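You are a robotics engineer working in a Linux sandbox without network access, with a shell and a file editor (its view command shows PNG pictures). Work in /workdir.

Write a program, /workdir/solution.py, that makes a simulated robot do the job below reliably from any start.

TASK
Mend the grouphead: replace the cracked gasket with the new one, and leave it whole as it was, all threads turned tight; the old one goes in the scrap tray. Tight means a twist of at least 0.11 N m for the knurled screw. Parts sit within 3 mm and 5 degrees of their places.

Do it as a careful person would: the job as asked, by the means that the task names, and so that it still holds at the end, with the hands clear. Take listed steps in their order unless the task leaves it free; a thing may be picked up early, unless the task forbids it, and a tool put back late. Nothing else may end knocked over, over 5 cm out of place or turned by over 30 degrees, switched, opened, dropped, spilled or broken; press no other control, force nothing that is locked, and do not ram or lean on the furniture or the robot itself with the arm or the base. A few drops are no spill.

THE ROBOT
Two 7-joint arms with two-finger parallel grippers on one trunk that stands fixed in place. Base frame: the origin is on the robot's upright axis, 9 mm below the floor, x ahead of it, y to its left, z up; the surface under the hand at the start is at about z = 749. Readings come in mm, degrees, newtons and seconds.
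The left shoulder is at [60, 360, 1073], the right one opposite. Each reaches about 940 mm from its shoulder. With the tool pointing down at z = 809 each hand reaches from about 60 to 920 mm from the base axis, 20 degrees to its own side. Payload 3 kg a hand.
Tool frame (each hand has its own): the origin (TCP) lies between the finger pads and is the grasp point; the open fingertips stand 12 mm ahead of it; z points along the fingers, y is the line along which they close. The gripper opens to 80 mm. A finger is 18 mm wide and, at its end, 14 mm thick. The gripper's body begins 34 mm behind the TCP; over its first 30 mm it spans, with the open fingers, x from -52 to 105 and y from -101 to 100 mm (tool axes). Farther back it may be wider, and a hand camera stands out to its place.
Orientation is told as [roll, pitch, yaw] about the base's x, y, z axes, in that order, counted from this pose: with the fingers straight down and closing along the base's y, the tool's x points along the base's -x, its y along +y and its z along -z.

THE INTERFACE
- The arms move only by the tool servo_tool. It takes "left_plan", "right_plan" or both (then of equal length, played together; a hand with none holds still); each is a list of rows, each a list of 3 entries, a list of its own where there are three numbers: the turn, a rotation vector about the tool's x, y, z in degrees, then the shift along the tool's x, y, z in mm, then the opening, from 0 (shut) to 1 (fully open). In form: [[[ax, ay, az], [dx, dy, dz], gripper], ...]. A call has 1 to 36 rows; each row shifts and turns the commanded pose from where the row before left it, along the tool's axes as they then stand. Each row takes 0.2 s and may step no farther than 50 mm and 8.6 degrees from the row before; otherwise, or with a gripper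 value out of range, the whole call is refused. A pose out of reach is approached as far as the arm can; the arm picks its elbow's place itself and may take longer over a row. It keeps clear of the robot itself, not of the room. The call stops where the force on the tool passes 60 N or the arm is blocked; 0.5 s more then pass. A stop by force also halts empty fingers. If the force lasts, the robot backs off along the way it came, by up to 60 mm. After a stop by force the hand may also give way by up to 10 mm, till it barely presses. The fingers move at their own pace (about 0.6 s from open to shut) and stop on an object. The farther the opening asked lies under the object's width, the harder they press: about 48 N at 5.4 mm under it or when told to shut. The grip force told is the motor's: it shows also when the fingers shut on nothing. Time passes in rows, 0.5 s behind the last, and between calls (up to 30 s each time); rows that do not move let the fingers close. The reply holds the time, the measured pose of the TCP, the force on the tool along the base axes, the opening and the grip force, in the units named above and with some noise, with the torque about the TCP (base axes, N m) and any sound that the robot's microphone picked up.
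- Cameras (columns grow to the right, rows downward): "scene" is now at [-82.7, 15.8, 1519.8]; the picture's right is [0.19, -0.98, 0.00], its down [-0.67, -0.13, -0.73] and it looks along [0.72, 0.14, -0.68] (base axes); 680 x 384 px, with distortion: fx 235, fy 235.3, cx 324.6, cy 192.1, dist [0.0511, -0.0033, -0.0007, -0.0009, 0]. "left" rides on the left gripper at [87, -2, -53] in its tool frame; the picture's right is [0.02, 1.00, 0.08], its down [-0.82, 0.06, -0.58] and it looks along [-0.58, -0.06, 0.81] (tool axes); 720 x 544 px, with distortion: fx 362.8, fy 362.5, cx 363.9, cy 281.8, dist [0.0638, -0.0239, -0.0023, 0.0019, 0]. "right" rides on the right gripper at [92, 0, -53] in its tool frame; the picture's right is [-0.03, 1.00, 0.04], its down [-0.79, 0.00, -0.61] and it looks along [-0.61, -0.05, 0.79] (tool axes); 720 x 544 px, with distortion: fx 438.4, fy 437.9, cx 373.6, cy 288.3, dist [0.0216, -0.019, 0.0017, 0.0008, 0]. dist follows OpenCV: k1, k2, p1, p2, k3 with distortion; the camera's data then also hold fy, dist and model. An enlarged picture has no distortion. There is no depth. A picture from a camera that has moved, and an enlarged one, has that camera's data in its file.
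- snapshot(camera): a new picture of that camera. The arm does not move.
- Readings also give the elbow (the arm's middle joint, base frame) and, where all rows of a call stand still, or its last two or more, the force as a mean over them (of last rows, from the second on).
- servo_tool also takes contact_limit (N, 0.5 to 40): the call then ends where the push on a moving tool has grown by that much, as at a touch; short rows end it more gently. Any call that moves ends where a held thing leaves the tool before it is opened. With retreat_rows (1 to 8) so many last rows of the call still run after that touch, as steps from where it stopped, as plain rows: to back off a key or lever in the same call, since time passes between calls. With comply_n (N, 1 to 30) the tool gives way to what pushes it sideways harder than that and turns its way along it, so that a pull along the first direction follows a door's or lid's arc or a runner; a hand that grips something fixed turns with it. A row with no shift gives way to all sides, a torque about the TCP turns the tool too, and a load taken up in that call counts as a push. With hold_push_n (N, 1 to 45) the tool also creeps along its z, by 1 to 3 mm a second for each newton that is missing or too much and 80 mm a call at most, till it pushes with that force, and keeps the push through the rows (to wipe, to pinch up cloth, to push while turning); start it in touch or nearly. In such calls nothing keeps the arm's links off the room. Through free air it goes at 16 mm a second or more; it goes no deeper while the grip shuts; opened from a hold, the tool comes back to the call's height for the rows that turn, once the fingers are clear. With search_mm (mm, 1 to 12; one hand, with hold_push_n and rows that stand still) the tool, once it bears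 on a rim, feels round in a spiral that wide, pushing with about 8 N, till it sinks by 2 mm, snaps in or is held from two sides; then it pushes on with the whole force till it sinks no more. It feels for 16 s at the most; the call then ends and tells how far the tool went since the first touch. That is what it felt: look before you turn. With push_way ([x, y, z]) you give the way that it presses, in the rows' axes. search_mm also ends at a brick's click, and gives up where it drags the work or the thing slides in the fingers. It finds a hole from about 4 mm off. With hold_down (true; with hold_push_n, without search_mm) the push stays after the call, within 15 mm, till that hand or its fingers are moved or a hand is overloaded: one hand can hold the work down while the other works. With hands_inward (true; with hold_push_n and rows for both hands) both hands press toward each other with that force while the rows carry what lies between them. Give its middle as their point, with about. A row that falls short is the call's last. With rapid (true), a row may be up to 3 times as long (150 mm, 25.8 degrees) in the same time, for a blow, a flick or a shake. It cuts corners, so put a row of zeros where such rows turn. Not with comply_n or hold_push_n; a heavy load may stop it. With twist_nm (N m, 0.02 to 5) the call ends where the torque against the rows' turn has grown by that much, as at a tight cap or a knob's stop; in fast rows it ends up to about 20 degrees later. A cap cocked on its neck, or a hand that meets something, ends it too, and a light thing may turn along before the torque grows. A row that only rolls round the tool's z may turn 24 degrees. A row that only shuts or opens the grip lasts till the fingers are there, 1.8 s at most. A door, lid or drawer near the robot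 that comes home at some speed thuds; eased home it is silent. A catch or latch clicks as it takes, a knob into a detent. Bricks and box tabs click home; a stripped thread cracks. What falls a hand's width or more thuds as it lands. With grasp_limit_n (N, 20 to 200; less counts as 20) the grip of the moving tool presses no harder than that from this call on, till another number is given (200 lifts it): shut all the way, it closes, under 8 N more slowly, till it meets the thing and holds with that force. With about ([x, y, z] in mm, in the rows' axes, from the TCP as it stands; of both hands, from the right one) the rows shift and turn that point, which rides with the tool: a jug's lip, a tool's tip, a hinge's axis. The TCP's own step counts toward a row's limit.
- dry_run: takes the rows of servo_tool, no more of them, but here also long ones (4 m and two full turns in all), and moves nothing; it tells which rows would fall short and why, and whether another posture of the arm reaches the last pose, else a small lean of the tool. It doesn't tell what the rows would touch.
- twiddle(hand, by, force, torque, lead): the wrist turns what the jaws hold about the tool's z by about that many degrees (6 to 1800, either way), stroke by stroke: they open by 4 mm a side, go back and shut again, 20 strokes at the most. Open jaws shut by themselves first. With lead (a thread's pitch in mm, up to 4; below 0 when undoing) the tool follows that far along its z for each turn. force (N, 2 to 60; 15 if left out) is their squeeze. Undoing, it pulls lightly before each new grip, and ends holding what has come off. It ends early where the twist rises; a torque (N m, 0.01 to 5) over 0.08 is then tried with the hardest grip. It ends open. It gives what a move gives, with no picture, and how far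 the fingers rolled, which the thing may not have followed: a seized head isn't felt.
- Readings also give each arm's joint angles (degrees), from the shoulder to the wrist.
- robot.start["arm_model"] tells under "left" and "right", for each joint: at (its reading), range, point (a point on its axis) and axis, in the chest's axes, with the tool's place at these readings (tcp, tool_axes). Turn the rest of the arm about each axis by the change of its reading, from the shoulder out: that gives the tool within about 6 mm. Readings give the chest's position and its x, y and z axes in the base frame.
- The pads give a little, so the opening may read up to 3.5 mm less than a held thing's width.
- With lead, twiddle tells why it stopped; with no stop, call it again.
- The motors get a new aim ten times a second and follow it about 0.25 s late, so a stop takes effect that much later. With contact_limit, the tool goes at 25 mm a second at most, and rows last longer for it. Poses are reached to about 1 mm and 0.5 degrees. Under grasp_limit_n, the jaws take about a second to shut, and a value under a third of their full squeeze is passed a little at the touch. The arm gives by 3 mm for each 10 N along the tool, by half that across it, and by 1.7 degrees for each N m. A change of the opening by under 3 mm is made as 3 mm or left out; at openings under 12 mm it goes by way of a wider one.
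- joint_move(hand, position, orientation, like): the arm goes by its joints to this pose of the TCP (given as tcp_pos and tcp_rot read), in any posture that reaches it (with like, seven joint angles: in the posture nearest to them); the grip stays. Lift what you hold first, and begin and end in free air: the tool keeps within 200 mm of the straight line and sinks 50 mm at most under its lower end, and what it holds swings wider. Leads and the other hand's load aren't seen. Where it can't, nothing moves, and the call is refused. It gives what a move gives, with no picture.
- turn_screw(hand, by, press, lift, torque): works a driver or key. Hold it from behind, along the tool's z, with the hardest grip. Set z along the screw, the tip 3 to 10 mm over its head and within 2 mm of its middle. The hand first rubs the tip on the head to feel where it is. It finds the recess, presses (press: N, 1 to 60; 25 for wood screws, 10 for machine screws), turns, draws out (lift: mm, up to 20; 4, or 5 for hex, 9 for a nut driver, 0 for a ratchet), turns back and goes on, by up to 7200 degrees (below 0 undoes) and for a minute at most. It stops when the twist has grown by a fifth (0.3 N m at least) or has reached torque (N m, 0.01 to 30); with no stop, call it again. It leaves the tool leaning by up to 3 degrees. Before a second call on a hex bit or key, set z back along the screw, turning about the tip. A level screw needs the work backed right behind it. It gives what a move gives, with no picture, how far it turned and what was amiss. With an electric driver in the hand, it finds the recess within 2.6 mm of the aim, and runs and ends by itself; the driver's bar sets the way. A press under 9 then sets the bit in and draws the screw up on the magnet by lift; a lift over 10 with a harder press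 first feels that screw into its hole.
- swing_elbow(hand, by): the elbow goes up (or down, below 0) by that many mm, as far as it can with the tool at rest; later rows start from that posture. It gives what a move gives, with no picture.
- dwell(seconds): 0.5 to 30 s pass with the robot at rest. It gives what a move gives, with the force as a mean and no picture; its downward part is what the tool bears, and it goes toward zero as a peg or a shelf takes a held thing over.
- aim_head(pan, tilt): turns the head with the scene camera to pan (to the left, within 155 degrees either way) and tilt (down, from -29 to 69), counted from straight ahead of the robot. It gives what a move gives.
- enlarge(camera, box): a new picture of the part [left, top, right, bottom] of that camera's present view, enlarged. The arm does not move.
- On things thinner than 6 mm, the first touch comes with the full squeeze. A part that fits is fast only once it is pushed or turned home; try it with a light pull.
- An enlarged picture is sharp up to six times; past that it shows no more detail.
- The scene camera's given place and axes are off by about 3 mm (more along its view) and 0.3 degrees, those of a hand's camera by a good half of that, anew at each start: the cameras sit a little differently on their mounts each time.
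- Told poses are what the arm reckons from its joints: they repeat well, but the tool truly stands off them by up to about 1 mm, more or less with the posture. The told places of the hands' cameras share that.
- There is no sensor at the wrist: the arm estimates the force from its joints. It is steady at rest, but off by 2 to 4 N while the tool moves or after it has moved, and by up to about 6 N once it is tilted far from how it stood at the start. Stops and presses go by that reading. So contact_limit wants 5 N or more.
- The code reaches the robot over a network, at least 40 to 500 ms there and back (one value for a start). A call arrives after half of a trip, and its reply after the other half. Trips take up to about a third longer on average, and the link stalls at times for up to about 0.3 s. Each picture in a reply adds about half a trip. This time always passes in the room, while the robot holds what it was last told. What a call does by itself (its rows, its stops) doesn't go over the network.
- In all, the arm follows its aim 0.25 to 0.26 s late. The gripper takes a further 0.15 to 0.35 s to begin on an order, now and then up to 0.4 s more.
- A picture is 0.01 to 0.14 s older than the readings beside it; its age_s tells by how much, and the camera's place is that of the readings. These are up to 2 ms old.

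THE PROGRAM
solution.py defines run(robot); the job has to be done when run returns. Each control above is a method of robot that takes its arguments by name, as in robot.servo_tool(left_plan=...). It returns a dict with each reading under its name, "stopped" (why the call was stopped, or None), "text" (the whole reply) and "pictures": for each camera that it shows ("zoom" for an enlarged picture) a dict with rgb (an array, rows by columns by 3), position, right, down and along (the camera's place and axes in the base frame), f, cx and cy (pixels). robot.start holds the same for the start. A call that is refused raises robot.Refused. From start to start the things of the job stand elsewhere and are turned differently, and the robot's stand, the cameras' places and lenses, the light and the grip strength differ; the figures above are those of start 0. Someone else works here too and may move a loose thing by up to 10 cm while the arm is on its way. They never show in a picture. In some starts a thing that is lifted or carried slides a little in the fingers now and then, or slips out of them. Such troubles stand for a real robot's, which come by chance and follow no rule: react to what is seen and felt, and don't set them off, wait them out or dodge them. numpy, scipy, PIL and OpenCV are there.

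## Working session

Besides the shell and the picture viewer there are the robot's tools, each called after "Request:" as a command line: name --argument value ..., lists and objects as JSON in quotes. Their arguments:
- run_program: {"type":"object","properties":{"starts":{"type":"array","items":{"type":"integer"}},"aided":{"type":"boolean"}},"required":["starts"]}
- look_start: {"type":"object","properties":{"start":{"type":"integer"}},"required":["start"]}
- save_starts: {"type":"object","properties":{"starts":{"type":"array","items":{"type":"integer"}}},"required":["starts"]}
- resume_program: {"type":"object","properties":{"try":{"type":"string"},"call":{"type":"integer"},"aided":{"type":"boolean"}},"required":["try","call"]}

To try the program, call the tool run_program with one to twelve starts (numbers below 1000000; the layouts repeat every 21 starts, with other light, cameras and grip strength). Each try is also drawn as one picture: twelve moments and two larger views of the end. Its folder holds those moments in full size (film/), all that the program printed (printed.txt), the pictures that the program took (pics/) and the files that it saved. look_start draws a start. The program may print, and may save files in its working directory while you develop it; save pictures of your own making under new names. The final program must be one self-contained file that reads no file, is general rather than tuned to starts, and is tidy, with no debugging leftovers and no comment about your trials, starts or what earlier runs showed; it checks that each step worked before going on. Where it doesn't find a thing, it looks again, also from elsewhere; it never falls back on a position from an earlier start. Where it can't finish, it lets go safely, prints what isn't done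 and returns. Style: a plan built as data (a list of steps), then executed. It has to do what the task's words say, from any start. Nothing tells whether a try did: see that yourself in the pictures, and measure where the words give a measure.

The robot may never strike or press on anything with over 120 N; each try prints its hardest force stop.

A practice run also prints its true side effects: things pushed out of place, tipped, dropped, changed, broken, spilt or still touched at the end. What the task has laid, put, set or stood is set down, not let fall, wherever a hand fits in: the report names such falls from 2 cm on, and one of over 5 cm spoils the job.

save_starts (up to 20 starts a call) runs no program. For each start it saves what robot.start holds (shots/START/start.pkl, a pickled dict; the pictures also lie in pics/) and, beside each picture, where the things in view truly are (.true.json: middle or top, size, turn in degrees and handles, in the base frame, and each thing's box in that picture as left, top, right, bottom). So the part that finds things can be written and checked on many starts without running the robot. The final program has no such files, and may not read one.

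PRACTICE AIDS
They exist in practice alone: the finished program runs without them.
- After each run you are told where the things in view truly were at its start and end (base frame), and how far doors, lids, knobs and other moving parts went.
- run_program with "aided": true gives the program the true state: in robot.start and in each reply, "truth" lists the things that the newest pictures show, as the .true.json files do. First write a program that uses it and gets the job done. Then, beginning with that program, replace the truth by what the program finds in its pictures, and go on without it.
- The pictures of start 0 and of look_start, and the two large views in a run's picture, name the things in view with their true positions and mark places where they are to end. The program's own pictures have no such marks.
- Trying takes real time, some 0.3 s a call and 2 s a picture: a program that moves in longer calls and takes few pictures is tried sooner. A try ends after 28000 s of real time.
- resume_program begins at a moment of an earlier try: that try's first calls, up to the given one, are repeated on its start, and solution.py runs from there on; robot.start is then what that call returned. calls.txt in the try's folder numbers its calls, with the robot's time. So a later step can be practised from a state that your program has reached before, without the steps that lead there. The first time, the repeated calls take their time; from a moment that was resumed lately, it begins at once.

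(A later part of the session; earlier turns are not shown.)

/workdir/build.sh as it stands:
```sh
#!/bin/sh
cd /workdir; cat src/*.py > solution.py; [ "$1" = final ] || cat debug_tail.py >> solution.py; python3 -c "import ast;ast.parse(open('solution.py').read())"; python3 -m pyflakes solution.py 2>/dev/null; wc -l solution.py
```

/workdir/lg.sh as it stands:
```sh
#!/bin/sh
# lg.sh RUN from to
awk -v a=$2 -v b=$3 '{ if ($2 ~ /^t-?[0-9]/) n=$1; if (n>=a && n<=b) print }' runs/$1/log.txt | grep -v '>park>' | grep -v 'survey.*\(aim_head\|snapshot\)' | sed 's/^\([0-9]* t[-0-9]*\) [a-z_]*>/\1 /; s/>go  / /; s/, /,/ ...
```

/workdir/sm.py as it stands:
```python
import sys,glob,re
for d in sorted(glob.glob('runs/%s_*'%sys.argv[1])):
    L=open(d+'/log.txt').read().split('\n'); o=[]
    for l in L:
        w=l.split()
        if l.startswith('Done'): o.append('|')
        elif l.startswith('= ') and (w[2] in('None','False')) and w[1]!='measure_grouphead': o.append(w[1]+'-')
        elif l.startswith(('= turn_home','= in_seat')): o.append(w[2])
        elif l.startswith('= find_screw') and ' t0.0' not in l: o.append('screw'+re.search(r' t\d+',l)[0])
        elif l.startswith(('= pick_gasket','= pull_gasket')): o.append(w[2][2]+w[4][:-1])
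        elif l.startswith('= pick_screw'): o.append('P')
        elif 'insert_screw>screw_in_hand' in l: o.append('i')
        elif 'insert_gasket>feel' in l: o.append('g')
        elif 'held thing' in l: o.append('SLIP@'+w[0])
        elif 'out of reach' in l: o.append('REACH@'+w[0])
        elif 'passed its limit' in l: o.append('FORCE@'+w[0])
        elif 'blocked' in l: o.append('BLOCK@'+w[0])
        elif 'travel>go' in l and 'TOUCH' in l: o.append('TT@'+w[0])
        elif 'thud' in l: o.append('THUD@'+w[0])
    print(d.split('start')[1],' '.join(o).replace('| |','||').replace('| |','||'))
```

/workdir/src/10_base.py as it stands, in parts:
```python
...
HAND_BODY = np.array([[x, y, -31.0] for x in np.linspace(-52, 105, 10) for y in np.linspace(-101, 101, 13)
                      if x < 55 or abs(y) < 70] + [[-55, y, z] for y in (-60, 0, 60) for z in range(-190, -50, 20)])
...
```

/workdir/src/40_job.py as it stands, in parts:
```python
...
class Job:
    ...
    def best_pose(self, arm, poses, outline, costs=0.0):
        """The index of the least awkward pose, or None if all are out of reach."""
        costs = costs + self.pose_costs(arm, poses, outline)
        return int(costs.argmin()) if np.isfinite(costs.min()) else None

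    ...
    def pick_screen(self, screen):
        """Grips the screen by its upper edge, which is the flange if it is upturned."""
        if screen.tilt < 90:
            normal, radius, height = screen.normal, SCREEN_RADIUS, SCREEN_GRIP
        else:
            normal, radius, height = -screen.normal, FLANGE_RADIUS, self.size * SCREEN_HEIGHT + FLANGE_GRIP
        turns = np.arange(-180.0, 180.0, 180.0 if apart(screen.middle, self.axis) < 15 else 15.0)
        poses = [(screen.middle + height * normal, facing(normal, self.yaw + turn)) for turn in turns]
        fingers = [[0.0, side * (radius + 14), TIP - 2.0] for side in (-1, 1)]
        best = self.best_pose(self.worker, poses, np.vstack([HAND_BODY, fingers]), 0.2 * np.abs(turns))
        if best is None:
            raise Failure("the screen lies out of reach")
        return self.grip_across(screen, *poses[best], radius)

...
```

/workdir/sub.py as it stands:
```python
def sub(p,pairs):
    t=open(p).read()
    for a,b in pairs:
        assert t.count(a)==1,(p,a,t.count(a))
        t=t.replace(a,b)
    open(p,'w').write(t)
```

View /workdir/runs/060_start309/film.png

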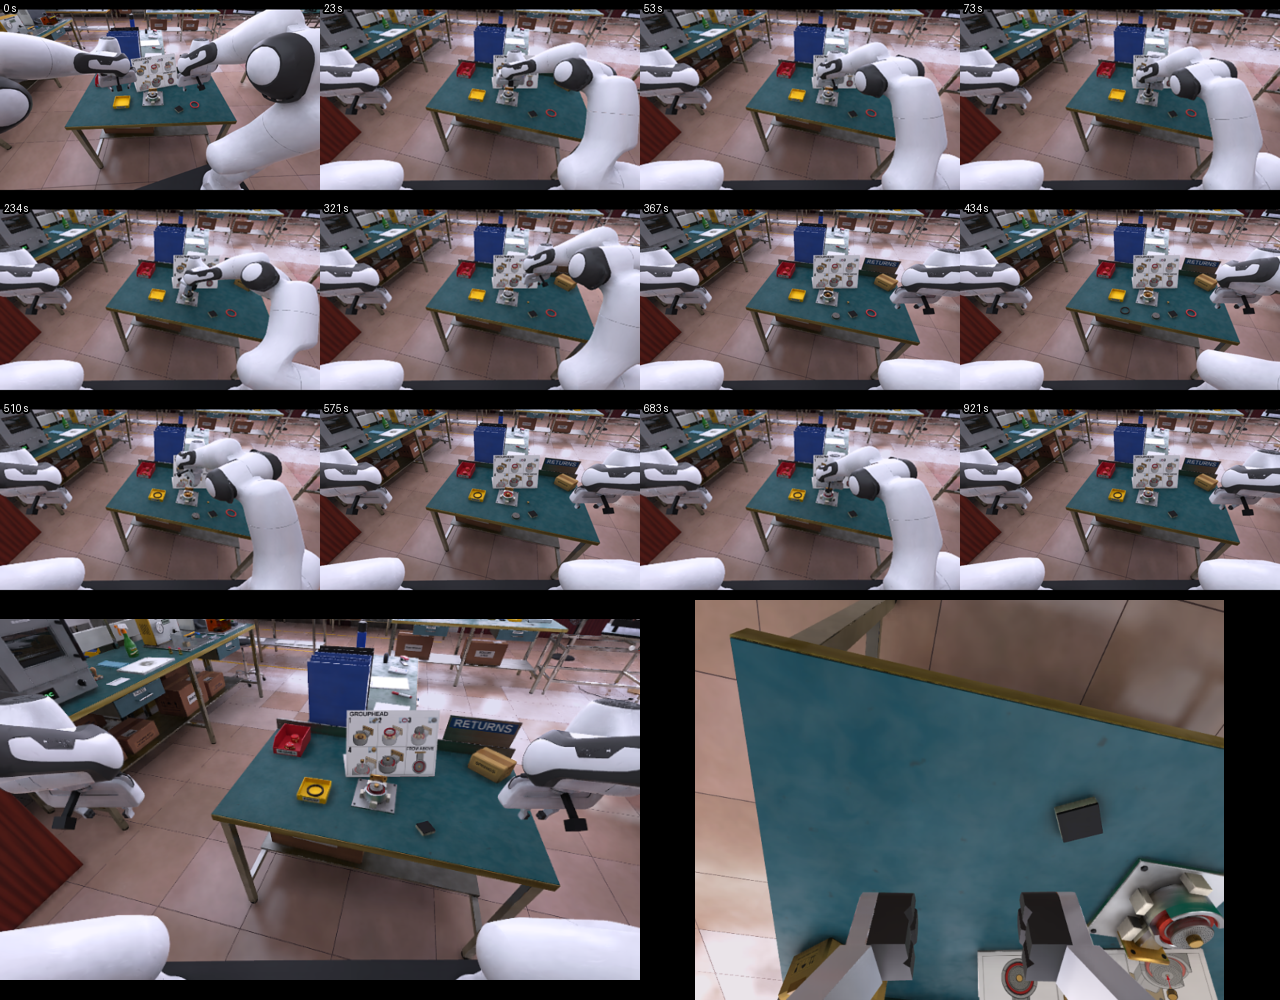

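```bash
cd /workdir && for s in 314 310 304; do echo == $s; grep -E "(pick_screen>grip_across>grip|lay_screen_aside>deliver>let_go>grip|place_screen>let_go>grip)" runs/060_start$s/log.txt | cut -c1-200; done; grep -h "measured" runs/060_start314/log.txt
```

```text
== 314
100 t358 remove_screen>pick_screen>grip_across>grip  l [773.8, 70.8, 801.8] [-0.1, -0.1, -1.9] w51.3 F[0.2, 0.7, 0.8] M0.02 e1153  
105 t368 remove_screen>lay_screen_aside>deliver>let_go>grip  l [610.7, 128.3, 749.0] [-0.1, 0.0, -2.0] w60.3 F[0.8, -0.1, 0.4] M-0.09 e1263  
226 t627 refit_screen>pick_screen>grip_across>grip  l [611.8, 127.6, 749.7] [0.2, 0.2, -47.2] w49.7 F[0.0, 0.5, 0.6] M0.00 e1263  
235 t641 refit_screen>place_screen>let_go>grip  l [775.3, 70.0, 802.4] [0.0, 0.0, -1.9] w58.7 F[-0.1, -0.6, 0.8] M0.00 e1150  
== 310
98 t330 remove_screen>pick_screen>grip_across>grip  r [768.1, -115.7, 812.0] [-0.1, 0.1, -2.0] w58.8 F[-0.4, 1.0, 1.9] M0.24 e1186  
103 t339 remove_screen>lay_screen_aside>deliver>let_go>grip  r [612.3, -186.9, 751.3] [-0.1, 0.0, -2.0] w67.7 F[-0.2, 1.0, 0.1] M0.15 e1274  
239 t586 refit_screen>pick_screen>grip_across>grip  r [611.9, -186.6, 752.0] [-0.3, 0.1, -32.0] w58.8 F[-0.1, 0.0, 1.1] M0.22 e1273  
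248 t598 refit_screen>place_screen>let_go>grip  r [766.7, -115.9, 812.4] [0.1, -0.2, -2.1] w67.7 F[0.0, -0.2, 0.3] M0.13 e1190  
== 304
98 t311 remove_screen>pick_screen>grip_across>grip  r [779.9, -136.0, 820.2] [-0.2, 0.0, -4.0] w53.5 F[-1.6, 0.2, -1.1] M-0.04 e1185  
103 t320 remove_screen>lay_screen_aside>deliver>let_go>grip  r [623.6, -152.4, 765.9] [0.3, 0.0, -4.0] w62.3 F[0.3, 1.2, -1.2] M0.16 e1272  
265 t607 refit_screen>pick_screen>grip_across>grip  r [625.5, -151.6, 765.5] [0.0, 0.3, -34.1] w53.2 F[-0.8, 0.1, -0.3] M-0.01 e1270  
274 t619 refit_screen>place_screen>let_go>grip  r [781.4, -136.6, 820.3] [-0.1, 0.1, -4.0] w62.3 F[-1.1, 1.8, -0.1] M0.17 e1184  
measured [774.02  70.86 733.4 ] 0.9333490236372061 -2.0 [ 0.01  0.04 -0.96  0.12  0.08 -0.01]
```

```bash
cd /workdir && ./lg.sh 060_start308 268 335 210
```

```text
269 t-1 survey>enlarged enlarge 
= find_tray Tray(middle=array([724.93,264.08,732.38]),bearing=85.60128784179688,width=131.91797637939453)
270 t703 see_screw>screw_near>look_at>travel>unfold>swing joint_move l [578.5,149.0,970.5] [0.1,0.1,-22.1] w79.5 F[-0.6,0.0,0.2] M0.08 e1372  
271 t709 see_screw>screw_near>look_at>travel l [604.9,139.5,850.4] [0.0,-0.1,-162.1] w79.5 F[-0.4,0.3,0.7] M0.18 e1321  
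272 t-1 see_screw>screw_near>look_at>look>enlarged enlarge 
273 t717 see_screw>screw_near>look_at>travel l [604.2,139.5,850.3] [-0.1,0.2,58.0] w79.5 F[-0.3,-0.3,-0.7] M0.07 e1316  
274 t-1 see_screw>screw_near>look_at>look>enlarged enlarge 
275 t721 see_screw>screw_near>look_at>travel l [604.1,139.9,850.6] [-0.1,0.0,-42.4] w79.5 F[-0.8,-0.2,0.5] M0.11 e1323  
276 t-1 see_screw>screw_near>look_at>look>enlarged enlarge 
= find_screw None
277 t723 see_screw>screw_places>look_at>travel l [604.8,139.5,890.5] [-0.2,-0.2,-21.8] w79.5 F[-0.6,0.2,-0.2] M0.06 e1338  
278 t-1 see_screw>screw_places>look_at>look snapshot 
279 t729 see_screw>screw_near>look_at>travel l [659.0,219.3,851.2] [-0.3,0.0,-153.5] w79.5 F[0.2,-0.5,0.9] M0.09 e1309  
280 t-1 see_screw>screw_near>look_at>look>enlarged enlarge 
281 t736 see_screw>screw_near>look_at>travel l [659.1,219.1,850.5] [0.0,0.2,67.1] w79.5 F[0.2,0.1,-0.5] M0.14 e1296  
282 t-1 see_screw>screw_near>look_at>look>enlarged enlarge 
283 t741 see_screw>screw_near>look_at>travel l [659.0,219.4,850.9] [0.0,0.2,-33.4] w79.5 F[-0.1,0.5,0.0] M0.13 e1307  
284 t-1 see_screw>screw_near>look_at>look>enlarged enlarge 
= find_screw None
285 t749 see_screw>screw_near>look_at>travel l [681.7,151.6,851.3] [-0.1,0.0,-158.3] w79.5 F[0.2,-0.3,0.3] M-0.04 e1285  
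286 t-1 see_screw>screw_near>look_at>look>enlarged enlarge 
287 t757 see_screw>screw_near>look_at>travel l [681.7,151.6,850.9] [0.0,0.0,61.5] w79.5 F[-0.7,-0.1,0.3] M0.09 e1271  
288 t-1 see_screw>screw_near>look_at>look>enlarged enlarge 
289 t761 see_screw>screw_near>look_at>travel l [681.9,151.2,851.1] [0.1,-0.1,-38.7] w79.5 F[-0.4,0.1,0.1] M0.14 e1284  
290 t-1 see_screw>screw_near>look_at>look>enlarged enlarge 
= find_screw R([683.86 152.48 737.63] t180.0 b-180)
291 t768 pick_screw>grip_across>travel l [669.2,160.0,851.2] [0.1,-29.0,-27.5] w79.5 F[1.2,1.6,0.5] M-0.01 e1304  
292 t770 pick_screw>grip_across>travel>grip  l [669.5,160.1,851.0] [0.1,-28.9,-27.5] w29.7 F[0.5,0.3,0.9] M0.02 e1304  
293 t774 pick_screw>grip_across>travel l [669.3,160.0,766.7] [0.1,-28.9,-27.5] w29.7 F[1.5,0.9,1.2] M-0.05 e1247  
294 t776 pick_screw>grip_across l [679.7,155.1,747.1] [0.1,-29.0,-27.5] w29.6 F[-0.5,2.9,3.8] M-0.04 e1227  
295 t778 pick_screw>grip_across>grip  l [679.7,154.5,747.2] [0.1,-29.0,-27.6] w15.5 F[-0.5,2.9,5.0] M-0.09 e1227  
= pick_screw -101.00
296 t780 set_screw_aside>carry l [679.5,154.4,795.4] [0.0,-28.9,-27.5] w15.5 F[1.6,1.7,0.0] M-0.21 e1264  
297 t790 set_screw_aside>carry  l [589.0,265.2,771.2] [0.2,49.8,170.5] w15.5 F[1.6,-0.8,0.3] M0.15 e1195  
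= carry True
298 t793 set_screw_aside l [589.3,267.7,754.7] [0.3,49.8,170.0] w15.5 F[1.6,0.3,0.9] M-0.09 e1075  left hand out of reach,approached as far as the arm can: row 7 (row 7: joint 5 at its end (1 is at the shoulder
299 t795 set_screw_aside>feel l [590.2,268.0,754.2] [0.2,49.8,170.0] w15.5 F[1.6,0.5,1.0] M-0.09 e1079  left hand out of reach,approached as far as the arm can: row 3 (row 3: joint 5 at its end (1 is at the sho
300 t796 set_screw_aside>let_go>grip  l [590.3,268.0,754.2] [0.2,49.8,170.0] w24.5 F[1.7,0.6,1.2] M-0.09 e1079  
301 t798 set_screw_aside>let_go l [571.0,271.8,769.7] [0.3,49.8,170.0] w24.5 F[2.1,0.9,1.6] M-0.11 e1096  
302 t800 refit_screen>see_screen>screen_near>look_at>travel>rise l [571.0,271.2,850.5] [0.3,49.7,170.0] w24.5 F[1.6,0.6,0.3] M-0.06 e1146  
303 t807 refit_screen>see_screen>screen_near>look_at>travel l [755.3,40.2,865.7] [-0.2,0.0,-24.6] w24.5 F[-1.1,0.5,-0.1] M0.06 e1095  
304 t809 refit_screen>see_screen>screen_near>look_at>travel>grip  l [755.1,40.1,865.9] [-0.2,0.0,-24.8] w79.8 F[-1.0,0.4,-0.3] M0.11 e1095  
305 t-1 refit_screen>see_screen>screen_near>look_at>look>enlarged enlarge 
= find_screen (R([754.07  39.69 800.56] t0.2 b-99) #256 #256)
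= see_screen R([754.11  39.67 800.5 ] t0.0 b0)
310 t-1 survey>enlarged enlarge 
= find_tray Tray(middle=array([725.08,263.91,732.38]),bearing=85.2363510131836,width=131.9592742919922)
311 t823 see_screw>screw_near>look_at>travel>unfold>swing joint_move l [612.0,264.2,969.9] [0.1,0.2,-9.8] w79.8 F[0.1,0.9,0.6] M-0.01 e1372  
312 t828 see_screw>screw_near>look_at>travel l [598.4,265.5,850.4] [0.3,0.2,-150.2] w79.8 F[-0.8,0.7,0.2] M0.07 e1340  
313 t-1 see_screw>screw_near>look_at>look>enlarged enlarge 
314 t836 see_screw>screw_near>look_at>travel l [598.7,265.8,850.3] [0.0,0.0,70.2] w79.8 F[0.2,0.9,0.4] M-0.02 e1335  
315 t-1 see_screw>screw_near>look_at>look>enlarged enlarge 
316 t841 see_screw>screw_near>look_at>travel l [598.9,265.7,850.3] [0.0,0.1,-29.9] w79.8 F[-0.1,0.5,0.5] M0.04 e1340  
317 t-1 see_screw>screw_near>look_at>look>enlarged enlarge 
= find_screw R([591.62 272.32 741.83] t52.0 b-9)
318 t851 pick_screw>grip_across>travel l [593.0,272.1,849.9] [0.0,-1.9,171.2] w79.8 F[-0.2,1.2,-1.0] M0.10 e1340  
319 t853 pick_screw>grip_across>travel>grip  l [592.9,272.0,850.2] [0.0,-1.8,171.4] w30.2 F[-0.6,0.7,0.6] M0.11 e1340  
320 t857 pick_screw>grip_across>travel l [592.1,271.9,775.0] [0.0,-1.8,171.4] w30.2 F[-0.8,0.1,0.6] M0.13 e1302  
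321 t860 pick_screw>grip_across l [592.1,272.6,751.2] [0.0,-1.8,171.4] w30.2 F[-1.1,0.2,0.6] M0.20 e1287  
322 t861 pick_screw>grip_across>grip  l [592.0,272.6,751.2] [0.0,-1.8,171.4] w15.6 F[-1.1,0.2,0.6] M0.20 e1287  
= pick_screw -0.00
323 t863 set_screw_aside>carry l [591.9,272.2,800.3] [0.1,-2.2,171.3] w15.6 F[-0.3,-0.6,-0.5] M0.06 e1316  
324 t867 set_screw_aside>carry  l [597.5,137.9,771.6] [0.3,50.2,-156.6] w15.6 F[0.9,-0.8,1.4] M0.12 e1149  
= carry True
325 t-1 set_screw_aside>screw_in_hand>look>enlarged enlarge 
= find_head R([604.37 140.99 765.26] t0.1 b142)
326 t870 set_screw_aside l [597.2,136.8,757.8] [0.3,50.2,-156.7] w15.6 F[1.2,-0.4,-0.2] M0.13 e1137  
327 t873 set_screw_aside>feel l [596.9,136.9,751.7] [0.2,50.2,-156.7] w15.6 F[0.9,0.6,1.4] M0.02 e1132 row 7: TOUCH 
328 t874 set_screw_aside>let_go>grip  l [596.9,136.8,751.7] [0.3,50.2,-156.7] w24.6 F[0.9,0.5,1.5] M0.02 e1132  
329 t876 set_screw_aside>let_go l [579.2,129.3,767.6] [0.3,50.2,-156.6] w24.6 F[1.1,-0.6,0.4] M0.11 e1148  
330 t878 refit_screen>see_screen>screen_near>look_at>travel>rise l [579.0,129.1,850.7] [0.2,50.1,-156.7] w24.6 F[1.4,-0.1,1.0] M-0.17 e1213  
331 t884 refit_screen>see_screen>screen_near>look_at>travel l [754.7,38.3,864.6] [0.0,0.2,-24.8] w24.6 F[-0.8,-0.3,-0.4] M0.03 e1151  
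332 t886 refit_screen>see_screen>screen_near>look_at>travel>grip  l [754.5,38.3,864.7] [0.0,0.1,-24.9] w79.8 F[-0.4,-0.1,-0.5] M0.05 e1151  
333 t-1 refit_screen>see_screen>screen_near>look_at>look>enlarged enlarge 
= find_screen (R([754.    39.65 800.68] t0.1 b-69) #256 #256)
= see_screen R([754.13  39.59 800.5 ] t0.0 b0)
```

```bash
cd /workdir && python3 - <<'E'
from sub import sub
sub('src/40_job.py',[('''        """Grips the screen by its upper edge, which is the flange if it is upturned."""''','''        """Grips the screen by its upper edge (the flange if it is upturned), if it can so that it keeps its turn."""'''),
('''        best = self.best_pose(self.worker, poses, np.vstack([HAND_BODY, fingers]), 0.2 * np.abs(turns))
''','''        costs = 45.0 * (turns != 0) + 0.2 * np.abs(turns)
        best = self.best_pose(self.worker, poses, np.vstack([HAND_BODY, fingers]), costs)
''')])
E
./build.sh; awk 'length>120{print FILENAME":"FNR": "length}' src/*.py
```

```text
1524 solution.py
src/10_base.py:141: 123
src/20_vision.py:191: 121
src/20_vision.py:210: 121
src/20_vision.py:224: 122
src/20_vision.py:229: 124
src/20_vision.py:238: 124
src/20_vision.py:292: 124
src/20_vision.py:373: 121
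src/20_vision.py:374: 123
src/40_job.py:104: 122
src/40_job.py:258: 125
```

Request:
run_program --starts '[400,401,402,403,404,405,406,407,408,409,410,411]'

```text
start 400: the program ran to its end; ended at 926 s after 348 calls; force stops 0; side effects: none; picture: runs/061_start400/film.png
truly, at the start (base frame, mm): new gasket middle [782.0, -208.0, 741.0], turned 16.0 degrees; group screen middle [810.0, 169.0, 797.0], turned -83.0 degrees; knurled screw middle [810.0, 169.0, 804.0], turned -83.0 degrees; cracked gasket middle [810.0, 169.0, 786.0], turned -83.0 degrees; scrap tray top [744.0, 414.0, 741.0], turned -94.0 degrees; scrap tray middle [744.0, 414.0, 751.0], turned -94.0 degrees; screw holder middle [735.0, -51.0, 744.0], turned -68.0 degrees
truly, at the end (base frame, mm): new gasket middle [810.0, 170.0, 786.0], turned 16.0 degrees; group screen middle [810.0, 169.0, 797.0], turned -85.0 degrees; knurled screw middle [809.0, 169.0, 804.0], turned -83.0 degrees; cracked gasket middle [745.0, 411.0, 745.0], turned -42.0 degrees; scrap tray top [744.0, 414.0, 741.0], turned -94.0 degrees
Done: clear the hands.

start 401: the program ran to its end; ended at 2137 s after 898 calls; force stops 0; side effects: none; picture: runs/061_start401/film.png
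truly, at the start (base frame, mm): 
truly, at the end (base frame, mm): new gasket middle [782.0, -9.0, 785.0], turned -11.0 degrees; group screen middle [783.0, -8.0, 797.0], turned -77.0 degrees; knurled screw middle [782.0, -8.0, 805.0], turned -3.0 degrees; cracked gasket middle [716.0, 253.0, 742.0], turned -55.0 degrees; scrap tray top [712.0, 248.0, 737.0], turned -67.0 degrees
Done: clear the hands.

start 402: the program ran to its end; ended at 851 s after 323 calls; force stops 0; side effects: none; picture: runs/061_start402/film.png
truly, at the start (base frame, mm): new gasket middle [733.0, -171.0, 753.0], turned 93.0 degrees; group screen middle [769.0, 89.0, 816.0], turned -78.0 degrees; knurled screw middle [769.0, 89.0, 825.0], turned -78.0 degrees; cracked gasket middle [769.0, 89.0, 803.0], turned -78.0 degrees; scrap tray top [719.0, 311.0, 753.0], turned -77.0 degrees; screw holder middle [671.0, -96.0, 757.0], turned -63.0 degrees; scrap tray middle [719.0, 311.0, 762.0], turned -77.0 degrees; returned grouphead middle [795.0, 95.0, 790.0], turned -78.0 degrees
truly, at the end (base frame, mm): new gasket middle [769.0, 90.0, 803.0], turned 76.0 degrees; group screen middle [769.0, 89.0, 816.0], turned -78.0 degrees; knurled screw middle [768.0, 89.0, 825.0], turned -4.0 degrees; cracked gasket middle [721.0, 308.0, 757.0], turned -33.0 degrees; scrap tray top [720.0, 311.0, 753.0], turned -77.0 degrees
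Done: clear the hands.

start 403: the program ran to its end; ended at 1035 s after 361 calls; force stops 0; side effects: none; picture: runs/061_start403/film.png
truly, at the start (base frame, mm): new gasket middle [647.0, -290.0, 753.0], turned -68.0 degrees; group screen middle [775.0, -10.0, 816.0], turned -96.0 degrees; knurled screw middle [775.0, -10.0, 825.0], turned -96.0 degrees; cracked gasket middle [775.0, -10.0, 804.0], turned -96.0 degrees; scrap tray top [763.0, 245.0, 752.0], turned -77.0 degrees; screw holder middle [625.0, -165.0, 757.0], turned -40.0 degrees; scrap tray middle [763.0, 245.0, 762.0], turned -77.0 degrees
truly, at the end (base frame, mm): new gasket middle [774.0, -11.0, 804.0], turned -84.0 degrees; group screen middle [774.0, -9.0, 816.0], turned -97.0 degrees; knurled screw middle [774.0, -10.0, 825.0], turned -6.0 degrees; cracked gasket middle [765.0, 249.0, 757.0], turned -83.0 degrees; scrap tray top [763.0, 245.0, 752.0], turned -77.0 degrees
Done: clear the hands.

start 404: the program ran to its end; ended at 1040 s after 360 calls; force stops 0; side effects: none; picture: runs/061_start404/film.png
truly, at the start (base frame, mm): new gasket middle [857.0, -161.0, 747.0], turned 165.0 degrees; group screen middle [791.0, 78.0, 808.0], turned -83.0 degrees; knurled screw middle [791.0, 78.0, 816.0], turned -83.0 degrees; cracked gasket middle [791.0, 78.0, 796.0], turned -83.0 degrees; scrap tray top [754.0, 337.0, 747.0], turned -77.0 degrees; scrap tray middle [754.0, 337.0, 756.0], turned -77.0 degrees; returned grouphead middle [817.0, 81.0, 783.0], turned -83.0 degrees; screw holder middle [711.0, -117.0, 751.0], turned -62.0 degrees
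truly, at the end (base frame, mm): new gasket middle [791.0, 78.0, 796.0], turned -166.0 degrees; group screen middle [791.0, 78.0, 808.0], turned -86.0 degrees; knurled screw middle [791.0, 78.0, 816.0], turned -23.0 degrees; cracked gasket middle [756.0, 334.0, 751.0], turned -29.0 degrees; scrap tray top [754.0, 337.0, 747.0], turned -77.0 degrees
Done: clear the hands.

start 405: the program ran to its end; ended at 840 s after 344 calls; force stops 0; side effects: none; picture: runs/061_start405/film.png
truly, at the start (base frame, mm): new gasket middle [812.0, -184.0, 748.0], turned -123.0 degrees; group screen middle [793.0, -34.0, 812.0], turned -90.0 degrees; knurled screw middle [793.0, -34.0, 820.0], turned -90.0 degrees; cracked gasket middle [793.0, -34.0, 799.0], turned -90.0 degrees; scrap tray top [775.0, 193.0, 748.0], turned -104.0 degrees; scrap tray middle [775.0, 193.0, 757.0], turned -104.0 degrees; screw holder middle [700.0, -205.0, 752.0], turned -137.0 degrees; returned grouphead middle [820.0, -34.0, 785.0], turned -90.0 degrees
truly, at the end (base frame, mm): new gasket middle [792.0, -34.0, 799.0], turned -133.0 degrees; group screen middle [793.0, -32.0, 812.0], turned -91.0 degrees; knurled screw middle [793.0, -33.0, 820.0], turned 163.0 degrees; cracked gasket middle [771.0, 198.0, 752.0], turned -17.0 degrees; scrap tray top [775.0, 193.0, 748.0], turned -104.0 degrees
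Done: clear the hands.

start 406: the program ran to its end; ended at 942 s after 340 calls; force stops 0; side effects: none; picture: runs/061_start406/film.png
truly, at the start (base frame, mm): new gasket middle [825.0, -123.0, 745.0], turned 34.0 degrees; group screen middle [778.0, 88.0, 802.0], turned -79.0 degrees; knurled screw middle [778.0, 88.0, 810.0], turned -79.0 degrees; cracked gasket middle [778.0, 88.0, 790.0], turned -79.0 degrees; scrap tray top [722.0, 319.0, 745.0], turned -60.0 degrees; screw holder middle [676.0, -133.0, 748.0], turned -39.0 degrees; scrap tray middle [722.0, 319.0, 755.0], turned -60.0 degrees
truly, at the end (base frame, mm): new gasket middle [777.0, 88.0, 790.0], turned 36.0 degrees; group screen middle [777.0, 87.0, 802.0], turned -80.0 degrees; knurled screw middle [777.0, 88.0, 810.0], turned -7.0 degrees; cracked gasket middle [723.0, 315.0, 749.0], turned -106.0 degrees; scrap tray top [722.0, 319.0, 745.0], turned -60.0 degrees
Done: clear the hands.

start 407: the program ran to its end; ended at 1102 s after 447 calls; force stops 0; side effects: none; picture: runs/061_start407/film.png
truly, at the start (base frame, mm): new gasket middle [904.0, -218.0, 752.0], turned -131.0 degrees; group screen middle [790.0, -77.0, 813.0], turned -87.0 degrees; knurled screw middle [790.0, -77.0, 821.0], turned -87.0 degrees; cracked gasket middle [790.0, -77.0, 800.0], turned -87.0 degrees; scrap tray top [773.0, 160.0, 751.0], turned -98.0 degrees; screw holder middle [741.0, -265.0, 773.0], turned 111.0 degrees; scrap tray middle [773.0, 160.0, 760.0], turned -98.0 degrees
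truly, at the end (base frame, mm): new gasket middle [790.0, -77.0, 800.0], turned -149.0 degrees; group screen middle [790.0, -76.0, 813.0], turned -103.0 degrees; knurled screw middle [790.0, -76.0, 821.0], turned 121.0 degrees; cracked gasket middle [773.0, 160.0, 755.0], turned -89.0 degrees; scrap tray top [773.0, 160.0, 751.0], turned -98.0 degrees
Done: clear the hands.

start 408: the program ran to its end; ended at 917 s after 376 calls; force stops 0; side effects: none; picture: runs/061_start408/film.png
truly, at the start (base frame, mm): new gasket middle [865.0, -214.0, 750.0], turned -60.0 degrees; group screen middle [779.0, -74.0, 809.0], turned -81.0 degrees; knurled screw middle [779.0, -74.0, 816.0], turned -81.0 degrees; cracked gasket middle [779.0, -74.0, 797.0], turned -81.0 degrees; scrap tray top [711.0, 170.0, 749.0], turned -92.0 degrees; scrap tray middle [711.0, 170.0, 759.0], turned -92.0 degrees; screw holder middle [753.0, -272.0, 770.0], turned 102.0 degrees; returned grouphead middle [804.0, -71.0, 784.0], turned -81.0 degrees
truly, at the end (base frame, mm): new gasket middle [779.0, -75.0, 797.0], turned -83.0 degrees; group screen middle [779.0, -74.0, 809.0], turned -86.0 degrees; knurled screw middle [779.0, -74.0, 816.0], turned -176.0 degrees; cracked gasket middle [709.0, 170.0, 753.0], turned -88.0 degrees; scrap tray top [711.0, 170.0, 749.0], turned -92.0 degrees
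Done: clear the hands.

start 409: the program ran to its end; ended at 977 s after 374 calls; force stops 0; side effects: none; picture: runs/061_start409/film.png
truly, at the start (base frame, mm): new gasket middle [859.0, -396.0, 753.0], turned -179.0 degrees; group screen middle [781.0, -137.0, 812.0], turned -94.0 degrees; knurled screw middle [781.0, -137.0, 820.0], turned -94.0 degrees; cracked gasket middle [781.0, -137.0, 800.0], turned -94.0 degrees; scrap tray top [764.0, 110.0, 753.0], turned -93.0 degrees; screw holder middle [694.0, -334.0, 757.0], turned -142.0 degrees; returned grouphead middle [806.0, -138.0, 787.0], turned -94.0 degrees
truly, at the end (base frame, mm): new gasket middle [781.0, -137.0, 800.0], turned -172.0 degrees; group screen middle [781.0, -136.0, 812.0], turned -95.0 degrees; knurled screw middle [780.0, -136.0, 820.0], turned 73.0 degrees; cracked gasket middle [762.0, 108.0, 757.0], turned -85.0 degrees; scrap tray top [765.0, 110.0, 753.0], turned -93.0 degrees; screw holder middle [694.0, -334.0, 757.0], turned -142.0 degrees
Done: clear the hands.

start 410: the program ran to its end; ended at 842 s after 327 calls; force stops 0; side effects: none; picture: runs/061_start410/film.png
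truly, at the start (base frame, mm): new gasket middle [802.0, -117.0, 747.0], turned 68.0 degrees; group screen middle [784.0, 129.0, 807.0], turned -75.0 degrees; knurled screw middle [784.0, 129.0, 816.0], turned -75.0 degrees; cracked gasket middle [784.0, 129.0, 795.0], turned -75.0 degrees; scrap tray top [725.0, 356.0, 747.0], turned -74.0 degrees; scrap tray middle [725.0, 356.0, 757.0], turned -74.0 degrees; screw holder middle [682.0, -42.0, 750.0], turned -64.0 degrees; returned grouphead middle [809.0, 135.0, 782.0], turned -75.0 degrees
truly, at the end (base frame, mm): new gasket middle [784.0, 129.0, 795.0], turned 49.0 degrees; group screen middle [784.0, 128.0, 807.0], turned -76.0 degrees; knurled screw middle [784.0, 128.0, 816.0], turned 45.0 degrees; cracked gasket middle [728.0, 354.0, 751.0], turned -36.0 degrees; scrap tray top [725.0, 356.0, 747.0], turned -74.0 degrees
Done: clear the hands.

start 411: the program ran to its end; ended at 921 s after 396 calls; force stops 0; side effects: none; picture: runs/061_start411/film.png
truly, at the start (base frame, mm): new gasket middle [684.0, -436.0, 747.0], turned -149.0 degrees; group screen middle [753.0, -141.0, 809.0], turned -94.0 degrees; knurled screw middle [753.0, -141.0, 818.0], turned -94.0 degrees; cracked gasket middle [753.0, -141.0, 797.0], turned -94.0 degrees; scrap tray top [737.0, 122.0, 747.0], turned -84.0 degrees; scrap tray middle [737.0, 122.0, 757.0], turned -84.0 degrees; screw holder middle [606.0, -316.0, 751.0], turned -97.0 degrees; returned grouphead middle [780.0, -143.0, 783.0], turned -94.0 degrees
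truly, at the end (base frame, mm): new gasket middle [753.0, -141.0, 797.0], turned -143.0 degrees; group screen middle [754.0, -141.0, 809.0], turned -140.0 degrees; knurled screw middle [753.0, -141.0, 818.0], turned -10.0 degrees; cracked gasket middle [734.0, 120.0, 751.0], turned -80.0 degrees; scrap tray top [738.0, 122.0, 747.0], turned -84.0 degrees; screw holder middle [606.0, -316.0, 751.0], turned -97.0 degrees
Done: clear the hands.
```

```bash
cd /workdir && cp solution.py old/sol_061.py && python3 sm.py 061 | cut -c1-900
```

```text
400 ||||| l0 in_seat- || r0 l0 g True || P i | 0.20 ||
401 ||| SLIP@77 carry- screw t98 || r0 in_seat- | find_gasket- l0 | r0 carry- insert_gasket- SLIP@210 in_seat- r0 g True || find_post- find_post- screw t95 P screw t51 P screw t52 P screw t52 P screw t52 P screw t52 P SLIP@460 carry- screw t180 P screw t88 P screw t89 P screw t88 P screw t89 P screw t88 P screw t89 P screw t88 P screw t89 P screw t89 P SLIP@729 carry- find_screw- screw t88 P screw t52 P P i | 0.32 ||
402 ||||| l0 in_seat- || r0 l0 g True || P i | 0.35 ||
403 ||||| r0 in_seat- | find_gasket- l0 | r0 g g True || P i | 0.32 ||
404 ||||| l0 in_seat- || r0 l0 g True | pick_screen- find_screen- find_screen- find_upturned_screen- | P i | 0.31 ||
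405 ||||| r0 in_seat- | find_gasket- l0 | r0 g True || P i | 0.28 ||
406 ||||| l0 in_seat- || r0 l0 g True || P i | 0.33 ||
407 ||||| r0 in_seat- | find_gasket- l0 | r24 r0 g True | SLIP@271 carry- carry- deliver- find_screen- find_screen- find_upturned_screen- find_screen- SLIP@305 carry- carry- deliver- find_post- | P i | 0.35 ||
408 ||||| r0 in_seat- | find_gasket- l0 | r8 r0 g True || P i | 0.29 ||
409 ||||| r0 in_seat- | find_gasket- l0 | r0 r0 g True || P i find_head- | 0.33 ||
410 ||||| l0 in_seat- || r0 l0 g True || P i | 0.31 ||
411 ||||| r0 in_seat- | find_gasket- l0 | r0 g True | pick_screen- find_screen- find_screen- find_upturned_screen- pick_screen- | P i | 0.35 ||
```

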